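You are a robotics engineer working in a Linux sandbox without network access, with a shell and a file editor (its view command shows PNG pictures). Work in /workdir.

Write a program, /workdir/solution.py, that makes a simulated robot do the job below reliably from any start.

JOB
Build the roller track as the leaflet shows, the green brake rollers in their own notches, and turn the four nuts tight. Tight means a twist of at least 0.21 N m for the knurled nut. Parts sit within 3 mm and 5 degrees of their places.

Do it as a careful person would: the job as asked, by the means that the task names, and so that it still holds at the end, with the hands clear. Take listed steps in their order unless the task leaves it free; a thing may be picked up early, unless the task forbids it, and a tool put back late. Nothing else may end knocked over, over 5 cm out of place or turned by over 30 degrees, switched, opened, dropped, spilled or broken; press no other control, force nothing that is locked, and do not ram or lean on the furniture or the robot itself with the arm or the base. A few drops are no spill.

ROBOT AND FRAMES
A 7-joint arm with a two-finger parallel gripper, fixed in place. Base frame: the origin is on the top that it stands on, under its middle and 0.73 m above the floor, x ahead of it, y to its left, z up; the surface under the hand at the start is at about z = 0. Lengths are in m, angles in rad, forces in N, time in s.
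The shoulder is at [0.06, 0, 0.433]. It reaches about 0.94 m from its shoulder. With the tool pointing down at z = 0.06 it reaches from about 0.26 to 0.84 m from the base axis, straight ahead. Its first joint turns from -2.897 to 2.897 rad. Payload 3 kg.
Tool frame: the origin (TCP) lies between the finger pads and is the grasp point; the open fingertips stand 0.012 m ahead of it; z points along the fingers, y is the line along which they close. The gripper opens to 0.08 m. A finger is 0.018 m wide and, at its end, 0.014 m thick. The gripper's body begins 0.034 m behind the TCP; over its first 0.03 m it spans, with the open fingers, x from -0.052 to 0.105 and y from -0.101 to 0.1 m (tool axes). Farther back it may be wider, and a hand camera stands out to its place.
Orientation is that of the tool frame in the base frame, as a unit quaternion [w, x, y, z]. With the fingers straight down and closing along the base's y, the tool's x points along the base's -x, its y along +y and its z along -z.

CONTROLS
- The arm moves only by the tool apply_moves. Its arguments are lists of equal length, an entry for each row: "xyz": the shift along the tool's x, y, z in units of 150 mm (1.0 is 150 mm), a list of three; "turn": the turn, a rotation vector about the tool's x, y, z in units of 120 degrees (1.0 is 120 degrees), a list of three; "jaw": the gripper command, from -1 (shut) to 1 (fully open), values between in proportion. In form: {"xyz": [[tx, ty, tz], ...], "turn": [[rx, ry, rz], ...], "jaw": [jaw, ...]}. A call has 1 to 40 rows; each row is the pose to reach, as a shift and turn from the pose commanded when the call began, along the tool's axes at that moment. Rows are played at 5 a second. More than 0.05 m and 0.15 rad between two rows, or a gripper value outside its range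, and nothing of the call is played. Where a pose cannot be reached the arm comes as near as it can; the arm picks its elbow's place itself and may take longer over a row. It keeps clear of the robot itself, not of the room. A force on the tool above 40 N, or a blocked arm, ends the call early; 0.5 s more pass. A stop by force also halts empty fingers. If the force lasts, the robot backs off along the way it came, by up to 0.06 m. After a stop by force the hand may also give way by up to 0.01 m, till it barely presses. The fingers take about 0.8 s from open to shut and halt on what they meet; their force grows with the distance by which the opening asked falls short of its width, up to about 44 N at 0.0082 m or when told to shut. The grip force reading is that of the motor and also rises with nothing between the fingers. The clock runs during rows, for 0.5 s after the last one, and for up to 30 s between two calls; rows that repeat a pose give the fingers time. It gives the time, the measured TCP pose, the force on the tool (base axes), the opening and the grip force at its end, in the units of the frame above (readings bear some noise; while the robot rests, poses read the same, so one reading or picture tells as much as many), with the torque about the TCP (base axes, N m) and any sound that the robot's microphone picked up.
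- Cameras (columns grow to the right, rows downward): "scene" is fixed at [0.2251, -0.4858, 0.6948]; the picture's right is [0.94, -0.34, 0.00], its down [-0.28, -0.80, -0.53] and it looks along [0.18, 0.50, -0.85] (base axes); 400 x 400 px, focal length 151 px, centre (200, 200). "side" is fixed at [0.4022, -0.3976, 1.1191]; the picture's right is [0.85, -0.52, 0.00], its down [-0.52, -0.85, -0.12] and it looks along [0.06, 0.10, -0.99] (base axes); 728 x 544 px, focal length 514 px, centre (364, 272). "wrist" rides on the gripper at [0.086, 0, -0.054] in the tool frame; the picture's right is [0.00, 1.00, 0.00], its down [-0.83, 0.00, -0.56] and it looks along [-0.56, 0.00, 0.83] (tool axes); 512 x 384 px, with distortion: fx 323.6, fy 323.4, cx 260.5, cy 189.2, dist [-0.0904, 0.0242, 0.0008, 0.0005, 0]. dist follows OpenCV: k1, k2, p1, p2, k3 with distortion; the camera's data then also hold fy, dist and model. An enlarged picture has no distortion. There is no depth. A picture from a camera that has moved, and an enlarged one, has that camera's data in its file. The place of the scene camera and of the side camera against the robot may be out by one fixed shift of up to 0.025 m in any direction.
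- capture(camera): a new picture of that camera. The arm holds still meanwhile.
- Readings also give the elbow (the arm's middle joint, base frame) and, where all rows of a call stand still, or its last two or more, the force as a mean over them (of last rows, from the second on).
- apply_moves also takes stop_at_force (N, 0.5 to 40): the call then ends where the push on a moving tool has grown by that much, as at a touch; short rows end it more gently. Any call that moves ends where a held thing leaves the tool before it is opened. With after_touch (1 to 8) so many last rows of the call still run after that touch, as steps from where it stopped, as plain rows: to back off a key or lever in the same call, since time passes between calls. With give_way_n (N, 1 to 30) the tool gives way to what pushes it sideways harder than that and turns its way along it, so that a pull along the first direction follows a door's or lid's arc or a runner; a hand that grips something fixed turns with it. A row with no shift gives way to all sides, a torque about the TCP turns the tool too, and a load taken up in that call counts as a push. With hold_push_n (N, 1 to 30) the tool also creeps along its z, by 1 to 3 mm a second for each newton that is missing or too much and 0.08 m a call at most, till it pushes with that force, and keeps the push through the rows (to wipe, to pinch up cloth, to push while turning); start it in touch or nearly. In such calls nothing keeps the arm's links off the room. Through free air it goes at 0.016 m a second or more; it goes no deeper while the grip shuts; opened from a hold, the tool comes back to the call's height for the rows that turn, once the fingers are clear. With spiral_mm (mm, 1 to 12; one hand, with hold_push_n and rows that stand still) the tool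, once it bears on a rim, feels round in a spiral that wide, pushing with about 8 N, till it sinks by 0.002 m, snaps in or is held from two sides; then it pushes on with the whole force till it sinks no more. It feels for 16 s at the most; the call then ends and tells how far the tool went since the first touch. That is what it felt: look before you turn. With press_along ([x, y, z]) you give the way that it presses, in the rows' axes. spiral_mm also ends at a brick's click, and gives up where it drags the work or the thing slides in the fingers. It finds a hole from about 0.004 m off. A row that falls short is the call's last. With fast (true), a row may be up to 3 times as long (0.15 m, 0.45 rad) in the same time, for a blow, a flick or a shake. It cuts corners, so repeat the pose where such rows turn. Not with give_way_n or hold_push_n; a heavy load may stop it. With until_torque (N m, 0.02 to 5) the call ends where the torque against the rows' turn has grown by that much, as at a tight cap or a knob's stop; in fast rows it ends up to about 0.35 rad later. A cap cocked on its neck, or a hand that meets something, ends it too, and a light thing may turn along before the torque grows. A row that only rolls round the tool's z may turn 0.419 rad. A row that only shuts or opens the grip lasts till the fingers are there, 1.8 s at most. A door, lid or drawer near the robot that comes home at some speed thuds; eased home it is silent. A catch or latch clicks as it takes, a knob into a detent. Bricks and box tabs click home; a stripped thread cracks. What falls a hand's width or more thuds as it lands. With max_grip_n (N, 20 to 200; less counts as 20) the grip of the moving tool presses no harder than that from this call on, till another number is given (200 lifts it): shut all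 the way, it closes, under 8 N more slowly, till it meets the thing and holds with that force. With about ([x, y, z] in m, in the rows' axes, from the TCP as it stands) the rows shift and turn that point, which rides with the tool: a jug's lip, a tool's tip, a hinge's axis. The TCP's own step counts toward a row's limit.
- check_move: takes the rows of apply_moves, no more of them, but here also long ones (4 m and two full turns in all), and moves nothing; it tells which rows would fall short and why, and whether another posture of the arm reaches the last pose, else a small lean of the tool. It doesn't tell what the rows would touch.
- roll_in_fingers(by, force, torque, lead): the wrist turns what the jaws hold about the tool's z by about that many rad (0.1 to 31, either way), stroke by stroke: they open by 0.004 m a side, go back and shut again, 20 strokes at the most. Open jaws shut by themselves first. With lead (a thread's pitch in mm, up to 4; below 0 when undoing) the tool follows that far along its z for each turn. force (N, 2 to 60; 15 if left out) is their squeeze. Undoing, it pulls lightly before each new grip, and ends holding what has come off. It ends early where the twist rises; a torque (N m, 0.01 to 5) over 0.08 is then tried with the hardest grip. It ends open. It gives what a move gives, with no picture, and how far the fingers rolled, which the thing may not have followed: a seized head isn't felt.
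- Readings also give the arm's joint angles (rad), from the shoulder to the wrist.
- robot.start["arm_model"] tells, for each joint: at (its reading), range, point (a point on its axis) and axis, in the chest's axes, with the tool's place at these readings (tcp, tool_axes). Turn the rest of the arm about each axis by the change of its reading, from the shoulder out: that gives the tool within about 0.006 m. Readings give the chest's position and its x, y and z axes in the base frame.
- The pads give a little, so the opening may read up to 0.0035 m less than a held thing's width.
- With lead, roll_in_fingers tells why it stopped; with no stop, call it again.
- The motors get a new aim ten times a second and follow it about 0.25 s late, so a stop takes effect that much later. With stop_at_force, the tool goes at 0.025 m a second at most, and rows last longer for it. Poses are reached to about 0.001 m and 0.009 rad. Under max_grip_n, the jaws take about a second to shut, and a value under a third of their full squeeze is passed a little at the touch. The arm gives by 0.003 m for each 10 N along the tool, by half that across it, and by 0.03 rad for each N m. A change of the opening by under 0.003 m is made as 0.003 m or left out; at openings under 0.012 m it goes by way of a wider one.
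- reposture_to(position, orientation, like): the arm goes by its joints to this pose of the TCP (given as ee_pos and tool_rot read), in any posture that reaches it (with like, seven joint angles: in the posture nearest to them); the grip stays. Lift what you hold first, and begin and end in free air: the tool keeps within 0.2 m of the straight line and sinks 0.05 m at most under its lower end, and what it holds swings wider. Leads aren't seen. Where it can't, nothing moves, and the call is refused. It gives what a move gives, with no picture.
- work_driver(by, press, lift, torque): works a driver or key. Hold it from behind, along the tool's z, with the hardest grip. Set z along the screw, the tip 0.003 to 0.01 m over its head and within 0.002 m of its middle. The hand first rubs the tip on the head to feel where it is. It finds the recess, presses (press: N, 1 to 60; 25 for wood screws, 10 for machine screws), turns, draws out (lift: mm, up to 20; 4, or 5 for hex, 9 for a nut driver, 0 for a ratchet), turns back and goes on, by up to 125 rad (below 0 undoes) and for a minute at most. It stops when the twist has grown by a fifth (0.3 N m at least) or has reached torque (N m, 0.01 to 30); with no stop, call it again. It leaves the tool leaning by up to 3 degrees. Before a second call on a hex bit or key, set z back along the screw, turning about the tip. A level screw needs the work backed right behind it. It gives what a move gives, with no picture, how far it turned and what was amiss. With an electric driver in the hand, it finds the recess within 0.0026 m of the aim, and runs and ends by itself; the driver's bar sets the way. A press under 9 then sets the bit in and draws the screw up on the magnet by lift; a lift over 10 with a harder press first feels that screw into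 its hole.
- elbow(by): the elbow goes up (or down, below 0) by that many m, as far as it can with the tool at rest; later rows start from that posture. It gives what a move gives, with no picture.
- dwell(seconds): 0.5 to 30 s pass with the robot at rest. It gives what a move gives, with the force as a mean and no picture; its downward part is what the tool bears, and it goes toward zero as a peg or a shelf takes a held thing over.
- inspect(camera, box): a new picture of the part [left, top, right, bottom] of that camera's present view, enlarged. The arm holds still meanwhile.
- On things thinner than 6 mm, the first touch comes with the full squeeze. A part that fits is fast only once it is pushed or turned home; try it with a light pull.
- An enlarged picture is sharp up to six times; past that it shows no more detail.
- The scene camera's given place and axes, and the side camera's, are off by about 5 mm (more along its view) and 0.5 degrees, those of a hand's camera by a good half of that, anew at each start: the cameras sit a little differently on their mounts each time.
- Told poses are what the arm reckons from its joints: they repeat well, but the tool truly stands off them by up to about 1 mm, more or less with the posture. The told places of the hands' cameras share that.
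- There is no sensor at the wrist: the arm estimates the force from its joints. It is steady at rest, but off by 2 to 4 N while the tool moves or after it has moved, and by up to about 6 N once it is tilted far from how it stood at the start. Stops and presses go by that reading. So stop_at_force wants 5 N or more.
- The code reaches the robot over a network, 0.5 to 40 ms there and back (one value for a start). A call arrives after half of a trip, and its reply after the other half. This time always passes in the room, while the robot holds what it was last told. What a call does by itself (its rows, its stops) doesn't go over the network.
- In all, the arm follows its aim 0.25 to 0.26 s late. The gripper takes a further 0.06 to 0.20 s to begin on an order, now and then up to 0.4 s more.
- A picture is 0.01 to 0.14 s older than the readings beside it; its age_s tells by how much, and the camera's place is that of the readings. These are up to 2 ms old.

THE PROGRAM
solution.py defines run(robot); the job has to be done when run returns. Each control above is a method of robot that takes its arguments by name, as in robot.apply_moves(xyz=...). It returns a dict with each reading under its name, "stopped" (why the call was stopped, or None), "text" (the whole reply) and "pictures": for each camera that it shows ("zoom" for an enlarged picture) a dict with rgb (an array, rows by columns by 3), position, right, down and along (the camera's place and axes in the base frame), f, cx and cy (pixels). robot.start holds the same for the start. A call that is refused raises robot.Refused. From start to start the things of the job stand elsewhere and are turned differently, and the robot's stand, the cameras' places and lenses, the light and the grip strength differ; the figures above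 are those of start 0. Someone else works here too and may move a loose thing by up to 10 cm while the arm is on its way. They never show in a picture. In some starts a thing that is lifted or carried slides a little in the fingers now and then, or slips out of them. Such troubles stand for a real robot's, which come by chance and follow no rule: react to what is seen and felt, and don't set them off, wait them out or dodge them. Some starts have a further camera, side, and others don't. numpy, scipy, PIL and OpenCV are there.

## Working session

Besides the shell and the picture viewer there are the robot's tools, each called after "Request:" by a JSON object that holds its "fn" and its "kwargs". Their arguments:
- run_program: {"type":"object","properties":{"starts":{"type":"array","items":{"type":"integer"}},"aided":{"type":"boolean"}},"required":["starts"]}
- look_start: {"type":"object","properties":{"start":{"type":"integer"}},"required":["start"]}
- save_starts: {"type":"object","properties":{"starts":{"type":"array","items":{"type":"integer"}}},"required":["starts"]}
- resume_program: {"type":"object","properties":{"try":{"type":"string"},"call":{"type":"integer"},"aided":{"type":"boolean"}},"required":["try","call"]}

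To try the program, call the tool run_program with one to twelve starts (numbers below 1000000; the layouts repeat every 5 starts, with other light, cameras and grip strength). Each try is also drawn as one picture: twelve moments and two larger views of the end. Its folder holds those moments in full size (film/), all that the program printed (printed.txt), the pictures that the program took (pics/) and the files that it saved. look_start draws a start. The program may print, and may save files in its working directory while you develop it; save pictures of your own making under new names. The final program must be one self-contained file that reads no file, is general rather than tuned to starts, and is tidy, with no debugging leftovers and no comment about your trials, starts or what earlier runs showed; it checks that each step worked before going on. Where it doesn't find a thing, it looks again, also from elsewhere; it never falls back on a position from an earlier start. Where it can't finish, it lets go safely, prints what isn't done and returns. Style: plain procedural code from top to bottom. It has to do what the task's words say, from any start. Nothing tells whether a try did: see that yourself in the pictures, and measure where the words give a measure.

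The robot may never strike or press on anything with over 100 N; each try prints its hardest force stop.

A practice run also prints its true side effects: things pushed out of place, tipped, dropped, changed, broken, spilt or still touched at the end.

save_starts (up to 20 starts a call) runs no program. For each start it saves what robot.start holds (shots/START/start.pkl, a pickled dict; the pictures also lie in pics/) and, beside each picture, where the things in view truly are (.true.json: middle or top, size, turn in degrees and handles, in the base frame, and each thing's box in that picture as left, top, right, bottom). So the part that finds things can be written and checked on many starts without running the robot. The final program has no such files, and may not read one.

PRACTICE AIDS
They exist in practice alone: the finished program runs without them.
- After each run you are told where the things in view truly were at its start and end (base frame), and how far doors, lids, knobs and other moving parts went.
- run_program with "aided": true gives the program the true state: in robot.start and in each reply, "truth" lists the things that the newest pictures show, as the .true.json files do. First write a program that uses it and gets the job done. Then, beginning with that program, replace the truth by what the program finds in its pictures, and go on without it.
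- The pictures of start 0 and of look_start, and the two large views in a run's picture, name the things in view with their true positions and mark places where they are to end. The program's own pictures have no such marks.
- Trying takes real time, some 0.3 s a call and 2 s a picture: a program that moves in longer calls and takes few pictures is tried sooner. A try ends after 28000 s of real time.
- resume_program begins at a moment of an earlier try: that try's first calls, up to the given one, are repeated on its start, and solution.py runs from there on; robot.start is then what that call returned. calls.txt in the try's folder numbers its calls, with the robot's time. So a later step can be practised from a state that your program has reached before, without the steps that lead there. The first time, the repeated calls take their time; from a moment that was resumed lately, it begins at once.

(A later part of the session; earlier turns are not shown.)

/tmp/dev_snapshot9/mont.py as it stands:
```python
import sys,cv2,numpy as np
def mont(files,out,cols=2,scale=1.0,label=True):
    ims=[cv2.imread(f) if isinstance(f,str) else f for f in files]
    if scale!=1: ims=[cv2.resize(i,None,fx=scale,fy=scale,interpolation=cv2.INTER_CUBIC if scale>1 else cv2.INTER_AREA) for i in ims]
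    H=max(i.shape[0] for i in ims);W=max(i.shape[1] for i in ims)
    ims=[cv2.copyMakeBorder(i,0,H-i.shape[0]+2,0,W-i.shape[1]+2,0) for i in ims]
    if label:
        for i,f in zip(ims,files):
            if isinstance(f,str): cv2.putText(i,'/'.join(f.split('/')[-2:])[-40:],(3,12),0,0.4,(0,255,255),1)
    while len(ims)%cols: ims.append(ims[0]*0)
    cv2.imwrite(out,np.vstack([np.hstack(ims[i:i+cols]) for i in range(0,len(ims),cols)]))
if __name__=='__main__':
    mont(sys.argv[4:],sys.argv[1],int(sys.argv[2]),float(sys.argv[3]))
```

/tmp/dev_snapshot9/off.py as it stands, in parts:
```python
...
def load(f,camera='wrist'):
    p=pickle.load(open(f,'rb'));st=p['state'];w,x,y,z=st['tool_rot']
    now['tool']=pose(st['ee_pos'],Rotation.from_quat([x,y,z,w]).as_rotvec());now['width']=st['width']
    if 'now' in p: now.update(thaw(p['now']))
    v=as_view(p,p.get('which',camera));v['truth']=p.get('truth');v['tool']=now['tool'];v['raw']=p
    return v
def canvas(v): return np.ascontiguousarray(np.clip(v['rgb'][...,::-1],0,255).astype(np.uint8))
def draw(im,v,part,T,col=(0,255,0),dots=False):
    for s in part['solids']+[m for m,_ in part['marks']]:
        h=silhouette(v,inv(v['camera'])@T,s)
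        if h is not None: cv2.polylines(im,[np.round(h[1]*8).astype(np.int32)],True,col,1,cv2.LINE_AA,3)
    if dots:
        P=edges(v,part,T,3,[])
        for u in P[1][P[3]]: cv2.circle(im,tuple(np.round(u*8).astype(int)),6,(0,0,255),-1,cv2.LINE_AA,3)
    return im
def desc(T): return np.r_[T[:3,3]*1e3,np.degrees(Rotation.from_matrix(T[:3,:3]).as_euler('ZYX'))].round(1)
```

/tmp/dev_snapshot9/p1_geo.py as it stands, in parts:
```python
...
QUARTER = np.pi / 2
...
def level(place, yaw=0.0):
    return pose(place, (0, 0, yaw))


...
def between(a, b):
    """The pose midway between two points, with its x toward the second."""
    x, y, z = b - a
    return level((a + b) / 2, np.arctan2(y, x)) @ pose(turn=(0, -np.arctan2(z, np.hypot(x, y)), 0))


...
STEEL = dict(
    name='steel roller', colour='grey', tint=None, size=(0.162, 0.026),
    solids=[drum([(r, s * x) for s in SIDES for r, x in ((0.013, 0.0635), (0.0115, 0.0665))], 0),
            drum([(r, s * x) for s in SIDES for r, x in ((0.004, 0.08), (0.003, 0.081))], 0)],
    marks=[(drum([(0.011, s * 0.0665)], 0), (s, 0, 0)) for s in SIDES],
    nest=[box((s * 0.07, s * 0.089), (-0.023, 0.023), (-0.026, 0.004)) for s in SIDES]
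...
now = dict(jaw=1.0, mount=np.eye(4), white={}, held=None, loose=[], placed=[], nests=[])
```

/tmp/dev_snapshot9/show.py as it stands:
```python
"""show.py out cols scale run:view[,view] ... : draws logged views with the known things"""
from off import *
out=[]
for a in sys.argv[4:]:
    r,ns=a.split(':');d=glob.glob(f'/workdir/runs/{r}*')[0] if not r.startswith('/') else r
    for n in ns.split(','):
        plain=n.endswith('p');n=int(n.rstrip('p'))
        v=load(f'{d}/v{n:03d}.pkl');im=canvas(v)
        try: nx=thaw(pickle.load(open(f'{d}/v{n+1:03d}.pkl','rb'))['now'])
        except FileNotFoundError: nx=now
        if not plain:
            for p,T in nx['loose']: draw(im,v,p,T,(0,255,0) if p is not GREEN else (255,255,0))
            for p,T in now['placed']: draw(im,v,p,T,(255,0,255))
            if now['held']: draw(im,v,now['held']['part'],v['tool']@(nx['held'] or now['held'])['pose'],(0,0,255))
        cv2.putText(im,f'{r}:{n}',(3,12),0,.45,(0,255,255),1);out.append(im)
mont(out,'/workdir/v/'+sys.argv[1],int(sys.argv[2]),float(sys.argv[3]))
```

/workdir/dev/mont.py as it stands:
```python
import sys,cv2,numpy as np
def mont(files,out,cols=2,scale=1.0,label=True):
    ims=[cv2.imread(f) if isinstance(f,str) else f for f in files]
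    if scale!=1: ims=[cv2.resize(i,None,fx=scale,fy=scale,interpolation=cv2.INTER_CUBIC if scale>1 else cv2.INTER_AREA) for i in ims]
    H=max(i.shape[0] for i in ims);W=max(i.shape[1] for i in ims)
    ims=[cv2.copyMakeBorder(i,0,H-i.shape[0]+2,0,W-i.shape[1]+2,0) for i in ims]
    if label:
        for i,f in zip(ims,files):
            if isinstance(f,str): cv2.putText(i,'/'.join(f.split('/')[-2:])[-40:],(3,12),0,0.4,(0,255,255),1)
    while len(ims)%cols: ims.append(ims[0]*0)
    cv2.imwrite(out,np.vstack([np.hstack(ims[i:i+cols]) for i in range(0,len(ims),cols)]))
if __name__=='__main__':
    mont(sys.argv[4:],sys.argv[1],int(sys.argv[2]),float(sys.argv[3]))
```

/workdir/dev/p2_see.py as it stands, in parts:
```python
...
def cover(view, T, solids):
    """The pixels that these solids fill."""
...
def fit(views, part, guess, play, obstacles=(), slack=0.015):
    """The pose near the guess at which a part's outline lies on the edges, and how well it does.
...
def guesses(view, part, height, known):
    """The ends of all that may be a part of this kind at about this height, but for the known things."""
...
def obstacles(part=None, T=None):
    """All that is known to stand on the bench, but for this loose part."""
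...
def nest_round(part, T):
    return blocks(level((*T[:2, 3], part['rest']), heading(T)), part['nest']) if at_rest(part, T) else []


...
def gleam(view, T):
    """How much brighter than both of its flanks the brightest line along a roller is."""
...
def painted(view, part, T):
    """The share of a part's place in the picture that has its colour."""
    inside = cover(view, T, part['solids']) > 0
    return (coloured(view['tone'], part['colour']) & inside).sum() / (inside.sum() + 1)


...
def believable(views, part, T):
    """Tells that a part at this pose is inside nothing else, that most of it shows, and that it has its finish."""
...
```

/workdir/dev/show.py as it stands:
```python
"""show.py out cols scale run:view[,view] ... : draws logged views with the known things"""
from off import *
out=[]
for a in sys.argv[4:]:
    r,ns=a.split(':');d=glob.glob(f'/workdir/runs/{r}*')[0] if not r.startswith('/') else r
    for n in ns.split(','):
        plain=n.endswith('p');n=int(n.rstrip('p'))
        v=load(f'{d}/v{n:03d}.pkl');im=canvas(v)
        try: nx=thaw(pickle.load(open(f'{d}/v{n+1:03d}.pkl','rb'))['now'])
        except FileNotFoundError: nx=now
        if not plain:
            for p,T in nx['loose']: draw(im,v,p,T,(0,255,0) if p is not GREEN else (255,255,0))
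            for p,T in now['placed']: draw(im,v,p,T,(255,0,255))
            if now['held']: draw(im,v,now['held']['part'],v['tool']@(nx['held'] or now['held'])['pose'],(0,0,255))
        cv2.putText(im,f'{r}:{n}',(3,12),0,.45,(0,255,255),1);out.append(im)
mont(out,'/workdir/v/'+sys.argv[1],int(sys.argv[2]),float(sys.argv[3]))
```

```bash
cd /workdir; grep -h "s9\|stop_at_force" runs/057_start60/log.txt | grep "\[8[5-7][0-9]\." | cut -c1-250; echo; for d in runs/05[027]_start*; do echo -n "${d#runs/} "; grep -h "stop_at_force': 9" $d/log.txt | grep "\[8[5-7][0-9]\." | head -1| sed 's/.*9} //' | cut -c1-170; done; grep -n "TOUCH" runs/057_start60/calls.txt | head -3
```

```text
[ 192  173.0]    . apply 8 {'stop_at_force': 9} [865.6, -208.5, 42.2, 90.1, 0.1, -26.1] w 0.0304 F [1.0, 1.8, 1.1] M -0.14 G 0.0 q [-0.4, 1.5, 0.3, 0.8, -0.2, 0.4, -1.9] stopped in row 6: the force on the tool changed by as much as was asked; the com
[ 264  198.1]    . apply 8 {'stop_at_force': 9} [865.9, -208.8, 42.7, 89.6, 0.1, -26.1] w 0.033 F [-0.3, -0.6, 0.0] M 0.07 G 0.1 q [-0.4, 1.5, 0.3, 0.8, -0.2, 0.4, -1.8] stopped in row 6: the force on the tool changed by as much as was asked; the com
[ 338  225.4]    . apply 8 {'stop_at_force': 9} [865.7, -208.1, 42.4, 90.0, 0.2, -26.0] w 0.0333 F [0.6, -0.9, 2.2] M -0.06 G 0.1 q [-0.4, 1.5, 0.3, 0.8, -0.2, 0.4, -1.8] stopped in row 6: the force on the tool changed by as much as was asked; the co
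[ 429  252.2]    . apply 8 {'stop_at_force': 9} [866.2, -208.0, 42.8, 89.9, 0.1, -26.1] w 0.0383 F [0.0, -1.1, 0.5] M -0.06 G 0.0 q [-0.3, 1.5, 0.1, 0.8, 0.1, 0.4, -2.0] stopped in row 6: the force on the tool changed by as much as was asked; the com
[ 511  266.3]    . apply 8 {'stop_at_force': 9} [866.6, -208.4, 42.4, 89.8, 0.0, -25.9] w 0.03 F [-0.4, -0.4, 0.5] M -0.09 G 0.0 q [-0.3, 1.5, 0.1, 0.8, 0.1, 0.4, -2.0] stopped in row 6: the force on the tool changed by as much as was asked; the comm
[ 583  289.9]    . apply 8 {'stop_at_force': 9} [866.4, -207.7, 42.8, 90.1, 0.0, -26.2] w 0.0327 F [0.5, 0.8, 4.0] M -0.09 G 0.1 q [-0.3, 1.5, 0.2, 0.8, 0.0, 0.4, -1.9] stopped in row 6: the force on the tool changed by as much as was asked; the comm
[ 674  313.4]    . apply 8 {'stop_at_force': 9} [866.1, -208.1, 42.4, 89.8, -0.2, -25.8] w 0.0383 F [-1.4, 0.4, 1.9] M -0.15 G 0.0 q [-0.4, 1.5, 0.2, 0.8, -0.0, 0.4, -1.9] stopped in row 6: the force on the tool changed by as much as was asked; the c
[ 747  337.9]    . apply 8 {'stop_at_force': 9} [866.5, -207.7, 42.2, 90.4, -0.1, -26.0] w 0.033 F [-3.2, -1.5, 3.5] M -0.01 G 0.2 q [-0.4, 1.5, 0.2, 0.8, -0.1, 0.4, -1.9] stopped in row 6: the force on the tool changed by as much as was asked; the c
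[ 829  352.0]    . apply 8 {'stop_at_force': 9} [866.2, -208.8, 42.7, 90.1, -0.1, -26.2] w 0.03 F [-1.4, -0.6, 3.4] M -0.01 G 0.1 q [-0.4, 1.5, 0.2, 0.8, -0.1, 0.4, -1.9] stopped in row 6: the force on the tool changed by as much as was asked; the co
[ 921  381.1]    . apply 8 {'stop_at_force': 9} [865.9, -208.8, 42.7, 90.1, -0.2, -26.2] w 0.0376 F [0.6, 0.1, 0.5] M -0.07 G 0.0 q [-0.4, 1.5, 0.2, 0.8, -0.1, 0.4, -1.9] stopped in row 6: the force on the tool changed by as much as was asked; the co
[ 994  406.8]    . apply 8 {'stop_at_force': 9} [865.4, -208.7, 42.5, 90.2, -0.2, -26.2] w 0.0333 F [-0.1, -1.1, 0.1] M -0.03 G 0.0 q [-0.4, 1.5, 0.3, 0.8, -0.2, 0.4, -1.9] stopped in row 6: the force on the tool changed by as much as was asked; the 
[1066  433.9]    . apply 8 {'stop_at_force': 9} [866.2, -208.0, 42.8, 90.0, -0.2, -26.2] w 0.0327 F [-2.5, 0.6, 3.2] M -0.19 G 0.1 q [-0.4, 1.5, 0.3, 0.8, -0.2, 0.4, -1.8] stopped in row 6: the force on the tool changed by as much as was asked; the c

050_start37 [874.1, -206.3, 30.3, 90.2, 0.2, -26.6] w 0.0299 F [0.9, 0.8, 0.4] q [-0.4, 1.6, 0.3, 0.6, -0.2, 0.5, -1.9]  
050_start38 [873.7, -207.7, 30.6, 90.1, 0.2, -26.5] w 0.033 F [-2.1, 0.0, -1.0] q [-0.4, 1.6, 0.3, 0.6, -0.2, 0.5, -1.9] stopped in row 8: the force on the tool changed by as much as
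050_start39 [872.5, -208.6, 30.5, 89.9, -0.1, -26.7] w 0.0305 F [0.3, -0.8, -1.8] q [-0.4, 1.6, 0.2, 0.6, -0.1, 0.5, -1.9]  
050_start40 [873.7, -208.9, 29.5, 89.9, -0.1, -26.2] w 0.0302 F [-1.8, 1.0, 2.6] q [-0.3, 1.6, 0.1, 0.5, 0.1, 0.5, -2.0]  
050_start41 [872.8, -208.9, 29.3, 90.1, 0.1, -26.2] w 0.0305 F [1.9, -1.5, 1.3] q [-0.4, 1.6, 0.3, 0.6, -0.1, 0.5, -1.9]  
050_start42 [873.8, -208.4, 29.9, 90.1, 0.0, -26.5] w 0.0327 F [-0.3, 1.8, 1.1] q [-0.4, 1.6, 0.3, 0.6, -0.2, 0.5, -1.9] stopped in row 8: the force on the tool changed by as much as
050_start43 [872.1, -208.0, 29.7, 90.0, -0.1, -26.2] w 0.0295 F [-2.2, -0.4, 1.6] q [-0.4, 1.6, 0.3, 0.6, -0.2, 0.5, -1.9]  
050_start44 [872.6, -209.6, 28.8, 90.1, 0.0, -26.2] w 0.03 F [-1.6, -0.3, -0.1] q [-0.4, 1.6, 0.3, 0.6, -0.2, 0.5, -1.9]  
050_start45 [873.5, -208.2, 29.9, 89.9, 0.2, -26.2] w 0.0304 F [-1.7, -1.1, -1.0] q [-0.4, 1.6, 0.3, 0.6, -0.2, 0.5, -1.9] stopped in row 8: the force on the tool changed by as much 
050_start46 [873.3, -207.8, 30.0, 89.7, 0.0, -26.6] w 0.033 F [-1.9, -2.2, 0.7] q [-0.3, 1.6, 0.1, 0.6, 0.0, 0.5, -1.9]  
052_start39 [872.7, -208.2, 30.5, 90.0, 0.1, -26.2] w 0.0335 F [-0.3, 1.5, -2.7] M -0.27 q [-0.4, 1.6, 0.3, 0.6, -0.2, 0.5, -1.9]  
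052_start40 [874.2, -209.5, 30.8, 89.9, 0.1, -26.2] w 0.03 F [0.8, 0.2, 1.7] M 0.01 q [-0.4, 1.7, 0.3, 0.5, -0.2, 0.5, -1.9]  
052_start47 [874.2, -206.3, 29.7, 90.0, 0.2, -26.3] w 0.0299 F [-0.4, 0.8, 0.2] M 0.04 q [-0.4, 1.6, 0.3, 0.6, -0.2, 0.5, -1.9]  
052_start48 [871.5, -209.0, 29.0, 90.1, 0.0, -26.3] w 0.0302 F [-1.8, -2.3, 1.6] M 0.02 q [-0.4, 1.6, 0.3, 0.6, -0.2, 0.5, -1.9]  
052_start49 [873.0, -207.4, 29.0, 90.0, -0.3, -26.4] w 0.0304 F [-0.1, -0.8, 4.3] M -0.03 q [-0.3, 1.6, 0.2, 0.6, -0.0, 0.5, -1.9] stopped in row 8: the force on the tool changed by 
052_start50 [873.0, -208.5, 29.1, 89.9, -0.1, -26.2] w 0.0304 F [0.2, -1.4, 1.1] M 0.0 q [-0.4, 1.6, 0.3, 0.6, -0.2, 0.5, -1.9]  
052_start51 [872.8, -207.8, 29.4, 89.9, -0.1, -26.4] w 0.0328 F [-0.3, -0.1, 1.5] M 0.14 q [-0.3, 1.6, 0.2, 0.6, -0.0, 0.5, -1.9] stopped in row 8: the force on the tool changed by a
052_start52 [873.5, -206.5, 29.7, 89.9, -0.1, -26.6] w 0.0332 F [-0.5, -0.2, 1.9] M 0.01 q [-0.4, 1.6, 0.3, 0.6, -0.2, 0.5, -1.9] stopped in row 8: the force on the tool changed by a
052_start53 [873.5, -208.1, 31.1, 90.3, -0.0, -26.1] w 0.0377 F [0.9, -0.4, 1.9] M 0.25 q [-0.3, 1.6, 0.2, 0.6, -0.1, 0.5, -1.9] stopped in row 8: the force on the tool changed by as
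052_start54 [872.3, -208.8, 30.4, 89.6, -0.1, -26.5] w 0.0299 F [-1.3, 0.2, -1.0] M -0.08 q [-0.4, 1.6, 0.3, 0.6, -0.2, 0.5, -1.8]  
057_start55 [871.8, -209.0, 29.1, 90.0, -0.2, -26.5] w 0.0302 F [-0.7, 0.7, -0.2] M 0.1 G 0.0 q [-0.4, 1.6, 0.3, 0.6, -0.2, 0.5, -1.9] stopped in row 8: the force on the tool changed
057_start56 [873.5, -205.4, 29.3, 90.4, 0.1, -26.6] w 0.0299 F [-0.5, -1.4, 0.1] M 0.0 G 0.0 q [-0.4, 1.6, 0.3, 0.6, -0.2, 0.5, -1.9] stopped in row 8: the force on the tool changed 
057_start57 [873.0, -209.5, 30.1, 89.8, 0.3, -26.3] w 0.0375 F [-1.1, -0.1, 1.1] M 0.12 G 0.1 q [-0.4, 1.6, 0.3, 0.6, -0.2, 0.5, -1.9] stopped in row 8: the force on the tool changed
057_start58 [874.2, -206.7, 30.4, 90.2, 0.3, -26.4] w 0.0295 F [-1.2, -0.8, -0.7] M 0.15 G 0.1 q [-0.3, 1.6, 0.1, 0.6, 0.1, 0.5, -2.0]  
057_start59 [873.5, -207.3, 30.6, 90.3, -0.0, -26.4] w 0.0332 F [0.0, 1.6, 1.0] M -0.25 G 0.2 q [-0.4, 1.6, 0.3, 0.6, -0.2, 0.5, -1.9]  
057_start60 [865.6, -208.5, 42.2, 90.1, 0.1, -26.1] w 0.0304 F [1.0, 1.8, 1.1] M -0.14 G 0.0 q [-0.4, 1.5, 0.3, 0.8, -0.2, 0.4, -1.9] stopped in row 6: the force on the tool changed 
057_start61 [874.1, -210.1, 29.6, 90.0, -0.2, -26.5] w 0.0294 F [-3.6, -0.2, 3.5] M -0.15 G 0.1 q [-0.4, 1.7, 0.3, 0.5, -0.2, 0.5, -1.9]  
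057_start62 [871.9, -207.5, 31.2, 90.2, 0.1, -26.5] w 0.0376 F [0.0, -2.3, 1.2] M 0.1 G 0.0 q [-0.4, 1.6, 0.2, 0.7, -0.1, 0.5, -1.9] stopped in row 8: the force on the tool changed b
057_start63 [873.8, -207.2, 29.7, 90.2, -0.1, -26.1] w 0.0297 F [0.1, 0.3, 1.3] M -0.14 G 0.0 q [-0.4, 1.6, 0.3, 0.6, -0.2, 0.5, -1.9]  
057_start64 [872.2, -207.3, 29.1, 90.0, -0.3, -26.3] w 0.0301 F [0.6, 1.6, 1.5] M -0.12 G 0.0 q [-0.3, 1.6, 0.1, 0.6, 0.1, 0.5, -2.0]  
```

View /workdir/runs/057_start60/film.png

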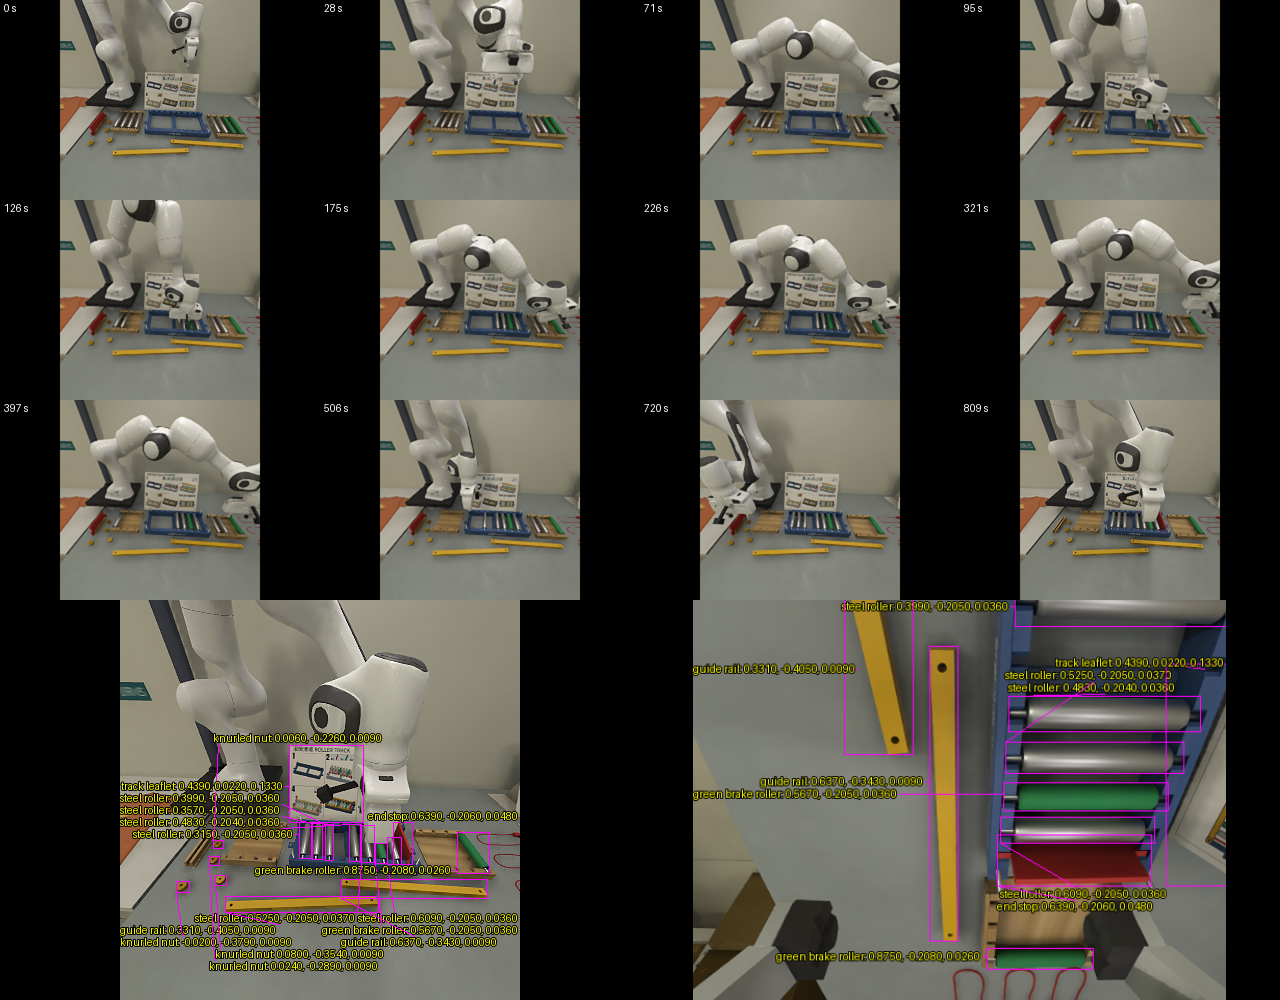

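```bash
cd /workdir/dev; python3 show.py a.png 3 1 057_start60:30p,31p,32p 057_start55:30p 2>&1 | tail -3; ls ../runs/057_start60/film; ../lg 057_start60 28 108 200 | grep "locate (\[\|install (" | cut -c1-150
```

```text
00_0s.png
01_28s.png
02_71s.png
03_95s.png
04_126s.png
05_175s.png
06_226s.png
07_321s.png
08_397s.png
09_506s.png
10_720s.png
11_809s.png
[ 43 68.2] install (,green roller,[91.8,0.0,36.0,90.0,0.0,0.0])
[ 45 70.8] <- locate ([828.9,-208.4,26.2,90.0,-0.4,-0.0],(view18))
[ 70 99.7] install (,steel roller,[50.0,0.0,36.0,90.0,0.0,0.0])
[ 72 103.2] <- locate ([166.6,-208.3,26.5,90.2,-0.5,-0.0],(view22))
[ 89 128.5] install (,steel roller,[8.1,0.0,36.0,90.0,0.0,0.0])
[ 91 131.9] <- locate ([120.9,-208.2,26.6,90.2,-0.6,-0.0],(view26))
[ 108 156.3] install (,green roller,[-33.8,0.0,36.0,90.0,0.0,0.0])
```

```bash
cd /workdir/dev; grep "stock" ../runs/057_start60/log.txt | head -8 | cut -c1-420; python3 show.py a.png 2 1.3 057_start60:14,18,30,15 2>&1 | tail -3; ../lg 057_start60 20 45 200 | grep -v "apply\|check" | cut -c1-170
```

```text
[  17   23.3]   stock (view10, (steel roller, green roller, end stop, rail, nut)) green [829, -205, 25, 90]; green [876, -208, 26, 90]; rail [637, -342, 9, 0]; nut [513, -387, 9, 6]
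[  19   28.2]   stock (view11, (steel roller, green roller, end stop, rail, nut)) green [829, -205, 25, 90]; green [876, -208, 26, 90]; rail [637, -342, 9, 0]; nut [513, -387, 9, 6]; rail [331, -405, 9, 6]
[  22   34.6]   stock (view12, (steel roller, green roller, end stop, rail, nut)) green [829, -205, 25, 90]; green [876, -208, 26, 90]; rail [637, -342, 9, 0]; nut [513, -387, 9, 6]; rail [331, -405, 9, 6]; steel [120, -206, 25, 90]; steel [166, -207, 26, 90]; steel [74, -207, 26, 90]; steel [214, -209, 27, 90]; end s [-45, -249, 38, 90]; nut [6, -225, 9, 136]; nut [25, -289, 9, 138]; nut [-19, -378, 9, 164]; nut [80
[  24   38.4]   stock (view13, (steel roller, green roller, end stop, rail, nut)) green [829, -205, 25, 90]; green [876, -208, 26, 90]; rail [637, -342, 9, 0]; nut [513, -387, 9, 6]; rail [331, -405, 9, 6]; steel [166, -207, 26, 90]; steel [214, -209, 27, 90]; steel [122, -207, 26, 90]; steel [75, -207, 26, 90]; end s [-45, -249, 38, 90]; nut [7, -225, 9, 92]; nut [81, -353, 9, 81]; nut [25, -289, 9, 90]; nut [-20, -
[  26   43.4]    stock (view14, (steel roller)) steel [122, -207, 26, 90]; steel [75, -207, 26, 90]; steel [167, -208, 27, 90]; steel [213, -208, 26, 90]
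[  45   70.8]    stock (view18, (green roller)) green [875, -209, 26, 90]; green [829, -208, 26, 90]
[  72  103.2]    stock (view22, (steel roller)) steel [75, -207, 26, 90]; steel [121, -208, 26, 90]; steel [167, -208, 26, 90]
[  91  131.9]    stock (view26, (steel roller)) steel [75, -207, 26, 90]; steel [121, -208, 27, 90]
[ 21 34.6] . repos 0 {'position': [0.1752,-0.3534,0.2194],'orientation': [-0.002,-0.707,0.707,-0.002],'like': [-1.2810000000000001,np.float64(-0.053756678675796976),0,2.8
[ 22 34.6] view 12 wrist
[ 22 34.6] stock (view12,(steel roller,green roller,end stop,rail,nut)) green [829,-205,25,90]; green [876,-208,26,90]; rail [637,-342,9,0]; nut [513,-387,9,6]; rail [331
[ 24 38.4] view 13 wrist
[ 24 38.4] stock (view13,(steel roller,green roller,end stop,rail,nut)) green [829,-205,25,90]; green [876,-208,26,90]; rail [637,-342,9,0]; nut [513,-387,9,6]; rail [331
[ 24 38.4] <- survey None
[ 24 38.4] install (,steel roller,[133.7,0.0,36.0,90.0,0.0,0.0])
[ 24 38.4] locate (,steel roller,[214.5,-208.6,27.2,90.2,-0.0,-0.0])
[ 26 43.4] view 14 wrist
[ 26 43.4] stock (view14,(steel roller)) steel [122,-207,26,90]; steel [75,-207,26,90]; steel [167,-208,27,90]; steel [213,-208,26,90]
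[ 26 43.4] <- locate ([212.8,-207.9,26.1,90.0,-0.6,0.0],(view14))
[ 26 43.4] pick (,steel roller,[212.8,-207.9,26.1,90.0,-0.6,0.0],(view14))
[ 27 43.4] handiest [213.3,-208.0,30.1,90.0,-0.6,6.9] 0.033
[ 29 46.3] view 15 wrist
[ 29 46.3] fit ((view15),steel roller,[212.8,-207.9,26.0,90.0,0.0,0.0]) -> ([212.7,-208.1,26.0,90.1,0.0,0.0],0.7341)
[ 35 53.7] <- pick True
[ 35 53.7] insert (,[133.7,0.0,36.0,90.0,0.0,0.0])
[ 37 57.2] view 16 wrist
[ 37 57.2] held [608.6,-206.4,108.9,89.7,0.2,-0.0] in [-0.1,0.0,-3.8,0.0,0.1,0.0]
[ 37 57.2] fit ((view16),frame,[474.7,-204.7,0.0,-0.0,0.0,0.0]) -> ([474.6,-204.7,0.0,-0.0,0.0,0.0],0.9453)
[ 37 57.2] <- aim [608.3,-204.7,39.8,-90.0,0.1,-180.0]
[ 39 65.2] <- insert True
[ 42 68.2] sits_right (,steel roller,[133.7,0.0,36.0,90.0,0.0,0.0])
[ 43 68.2] view 17 wrist
[ 43 68.2] fit ((view17),steel roller,[608.4,-204.8,36.0,90.0,0.0,0.0]) -> ([608.7,-205.2,36.7,89.9,-0.4,0.0],0.8841)
[ 43 68.2] <- sits_right True
[ 43 68.2] <- install True
[ 43 68.2] install (,green roller,[91.8,0.0,36.0,90.0,0.0,0.0])
[ 43 68.2] locate (,green roller,[829.1,-205.2,25.3,89.9,-0.0,0.0])
[ 45 70.8] view 18 wrist
[ 45 70.8] stock (view18,(green roller)) green [875,-209,26,90]; green [829,-208,26,90]
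[ 45 70.8] <- locate ([828.9,-208.4,26.2,90.0,-0.4,-0.0],(view18))
[ 45 70.8] pick (,green roller,[828.9,-208.4,26.2,90.0,-0.4,-0.0],(view18))
```

View /workdir/v/a.png

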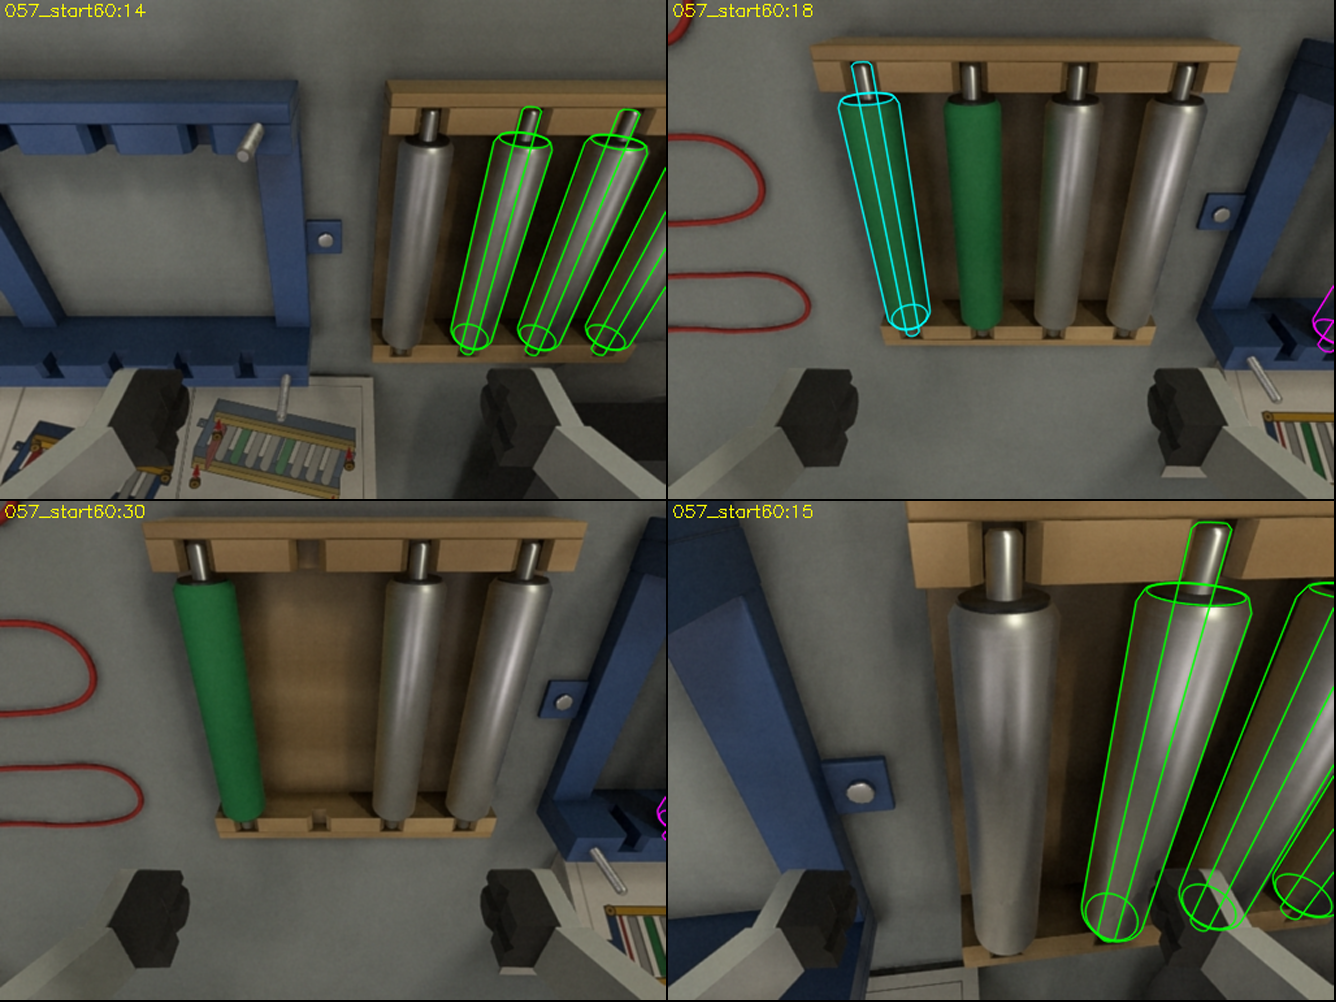

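```bash
cd /workdir/dev; cat > o10.py <<'E'
from off import *
ims=[]
for n in (10,11):
    v=load(f'../runs/057_start60/v{n:03d}.pkl'); im=canvas(v)
    for g in guesses(v,STEEL,.026,[]):
        T=between(*g); U,a=fit([v],STEEL,T,STEEL['play'],obstacles(STEEL,T)+nest_round(STEEL,T),.008)
        print(n,desc(T)[:4],desc(U)[:5],round(a,2),'gleam',round(gleam(v,U),2),believable([v],STEEL,U))
        draw(im,v,STEEL,U)
    ims.append(im)
    print(now['white'])
    for x in (.737,.783): 
        U=level((x,-.208,.026),QUARTER); print('true',gleam(v,U),painted(v,STEEL,U),np.median(v['tone'][cover(v,U,STEEL['solids'][:1])>0],0))
mont(ims,'/workdir/v/a.png',2,1.3)
E
python3 o10.py
```

```text
10 [ 784.3 -204.2   26.    90. ] [ 785.1 -205.    24.6   92.2   -0. ] 0.47 gleam 0.62 True
10 [ 763.3 -218.8   26.    90. ] [ 762.  -220.8   26.8   91.1   -0. ] 0.69 gleam 0.0 False
10 [ 739.3 -208.6   26.    90. ] [ 738.5 -205.4   24.6   92.7    0. ] 0.41 gleam 0.59 True
10 [1036.8 -272.2   26.     0. ] [1046.2 -270.5   27.1   -1.7   -0. ] 0.18 gleam 0.01 False
10 [ 784.9 -315.7   26.     0. ] [ 776.3 -318.7   28.4   -0.    -0. ] 0.36 gleam 0.08 False
10 [ 575.3 -312.7   26.     0. ] [ 575.3 -312.7   26.     0.     0. ] 0.0 gleam 0.12 False
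10 [1015.9 -179.6   26.    15. ] [1010.9 -184.5   25.7   10.8    0.1] 0.22 gleam 0.05 False
10 [ 799.3 -215.9   26.    90. ] [ 802.8 -207.    27.2   89.3    0.1] 0.58 gleam 0.0 False
10 [ 707.5 -210.5   26.   105. ] [ 710.8 -212.3   26.1  104.3   -0. ] 0.26 gleam 0.05 False
10 [ 662.7 -312.7   26.     0. ] [ 656.4 -308.7   26.4  -11.6   -0. ] 0.14 gleam 0.08 False
10 [ 703.1 -262.    26.    84. ] [ 708.3 -265.9   26.2   80.     0. ] 0.34 gleam 0.09 False
10 [ 948.  -273.7   26.     0. ] [ 950.9 -274.2   26.6   -2.4   -0.1] 0.17 gleam 0.01 False
10 [1010.2 -227.5   26.    15. ] [1010.9 -230.1   26.    14.6    0.1] 0.29 gleam 0.01 False
10 [ 953.8 -180.1   26.   168. ] [ 956.2 -180.    26.4  166.3    0. ] 0.32 gleam 0.02 False
10 [ 723.5 -198.9   26.    75. ] [ 725.4 -196.8   25.9   75.6   -0. ] 0.33 gleam 0.0 False
10 [658.3 -47.9  26.   90. ] [658.3 -47.9  26.   90.    0. ] 0.0 gleam 0.0 False
{'scene': array([4.8779, 4.8473, 4.7252], dtype=float32), 'wrist': array([4.6253, 4.6158, 4.5037], dtype=float32)}
true 0.7705437 0.9614406779661017 [-0.1078 -0.14   -0.125 ]
true 0.92615175 0.9281129653401797 [-0.1142 -0.1496 -0.1634]
11 [574.5 -63.5  26.    0. ] [574.5 -63.5  26.    0.    0. ] 0.0 gleam 0.14 False
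11 [574.4 -90.5  26.    0. ] [574.4 -90.5  26.    0.    0. ] 0.0 gleam 0.0 False
11 [ 514.2 -312.5   26.     0. ] [ 515.7 -310.8   26.5    6.6    0. ] 0.26 gleam 0.06 False
11 [379.5 -87.5  26.    0. ] [379.5 -87.5  26.    0.    0. ] 0.0 gleam 0.0 False
11 [ 661.7 -312.2   26.   177. ] [ 664.6 -309.9   26.6  177.5    0. ] 0.2 gleam 0.09 False
11 [ 468.9 -366.5   26.     0. ] [ 467.6 -366.6   26.3    5.3    0. ] 0.55 gleam 0.0 False
11 [440.2 -59.1  26.  174. ] [440.2 -59.1  26.  174.    0. ] 0.0 gleam 0.0 False
11 [ 264.7 -201.1   26.    87. ] [ 265.2 -205.5   27.3   89.8   -0. ] 0.81 gleam 0.12 False
11 [508.4 -27.4  26.   72. ] [508.4 -27.4  26.   72.    0. ] 0.0 gleam 0.07 False
11 [ 685.  -201.1   26.    93. ] [ 683.9 -211.3   27.4   90.7   -0. ] 0.91 gleam 0.1 False
11 [468.9 -92.   26.    0. ] [ 468.9 -100.5   25.8   -1.1    0. ] 0.81 gleam 0.07 False
11 [370.1 -73.   26.  171. ] [370.2 -69.   26.1 178.8   0.1] 1.0 gleam 0.0 False
11 [357.8 -32.1  26.   90. ] [357.8 -32.1  26.   90.    0. ] 0.0 gleam 0.16 False
11 [ 687.8 -288.5   26.    99. ] [ 686.9 -288.5   26.7   94.3   -0.1] 0.44 gleam 0.11 False
11 [ 260.3 -288.5   26.    81. ] [ 261.2 -288.5   26.5   85.1   -0.1] 0.2 gleam 0.06 False
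11 [ 422.2 -312.7   26.   171. ] [ 418.5 -306.    26.2  168.6    0. ] 0.19 gleam 0.0 False
{'scene': array([4.8779, 4.8473, 4.7252], dtype=float32), 'wrist': array([4.6253, 4.6158, 4.5037], dtype=float32)}
true 0.897037 0.9646418857660924 [-0.1921 -0.2105 -0.1815]
true 0.96181357 0.8467216673903604 [-0.201  -0.2172 -0.2285]
```

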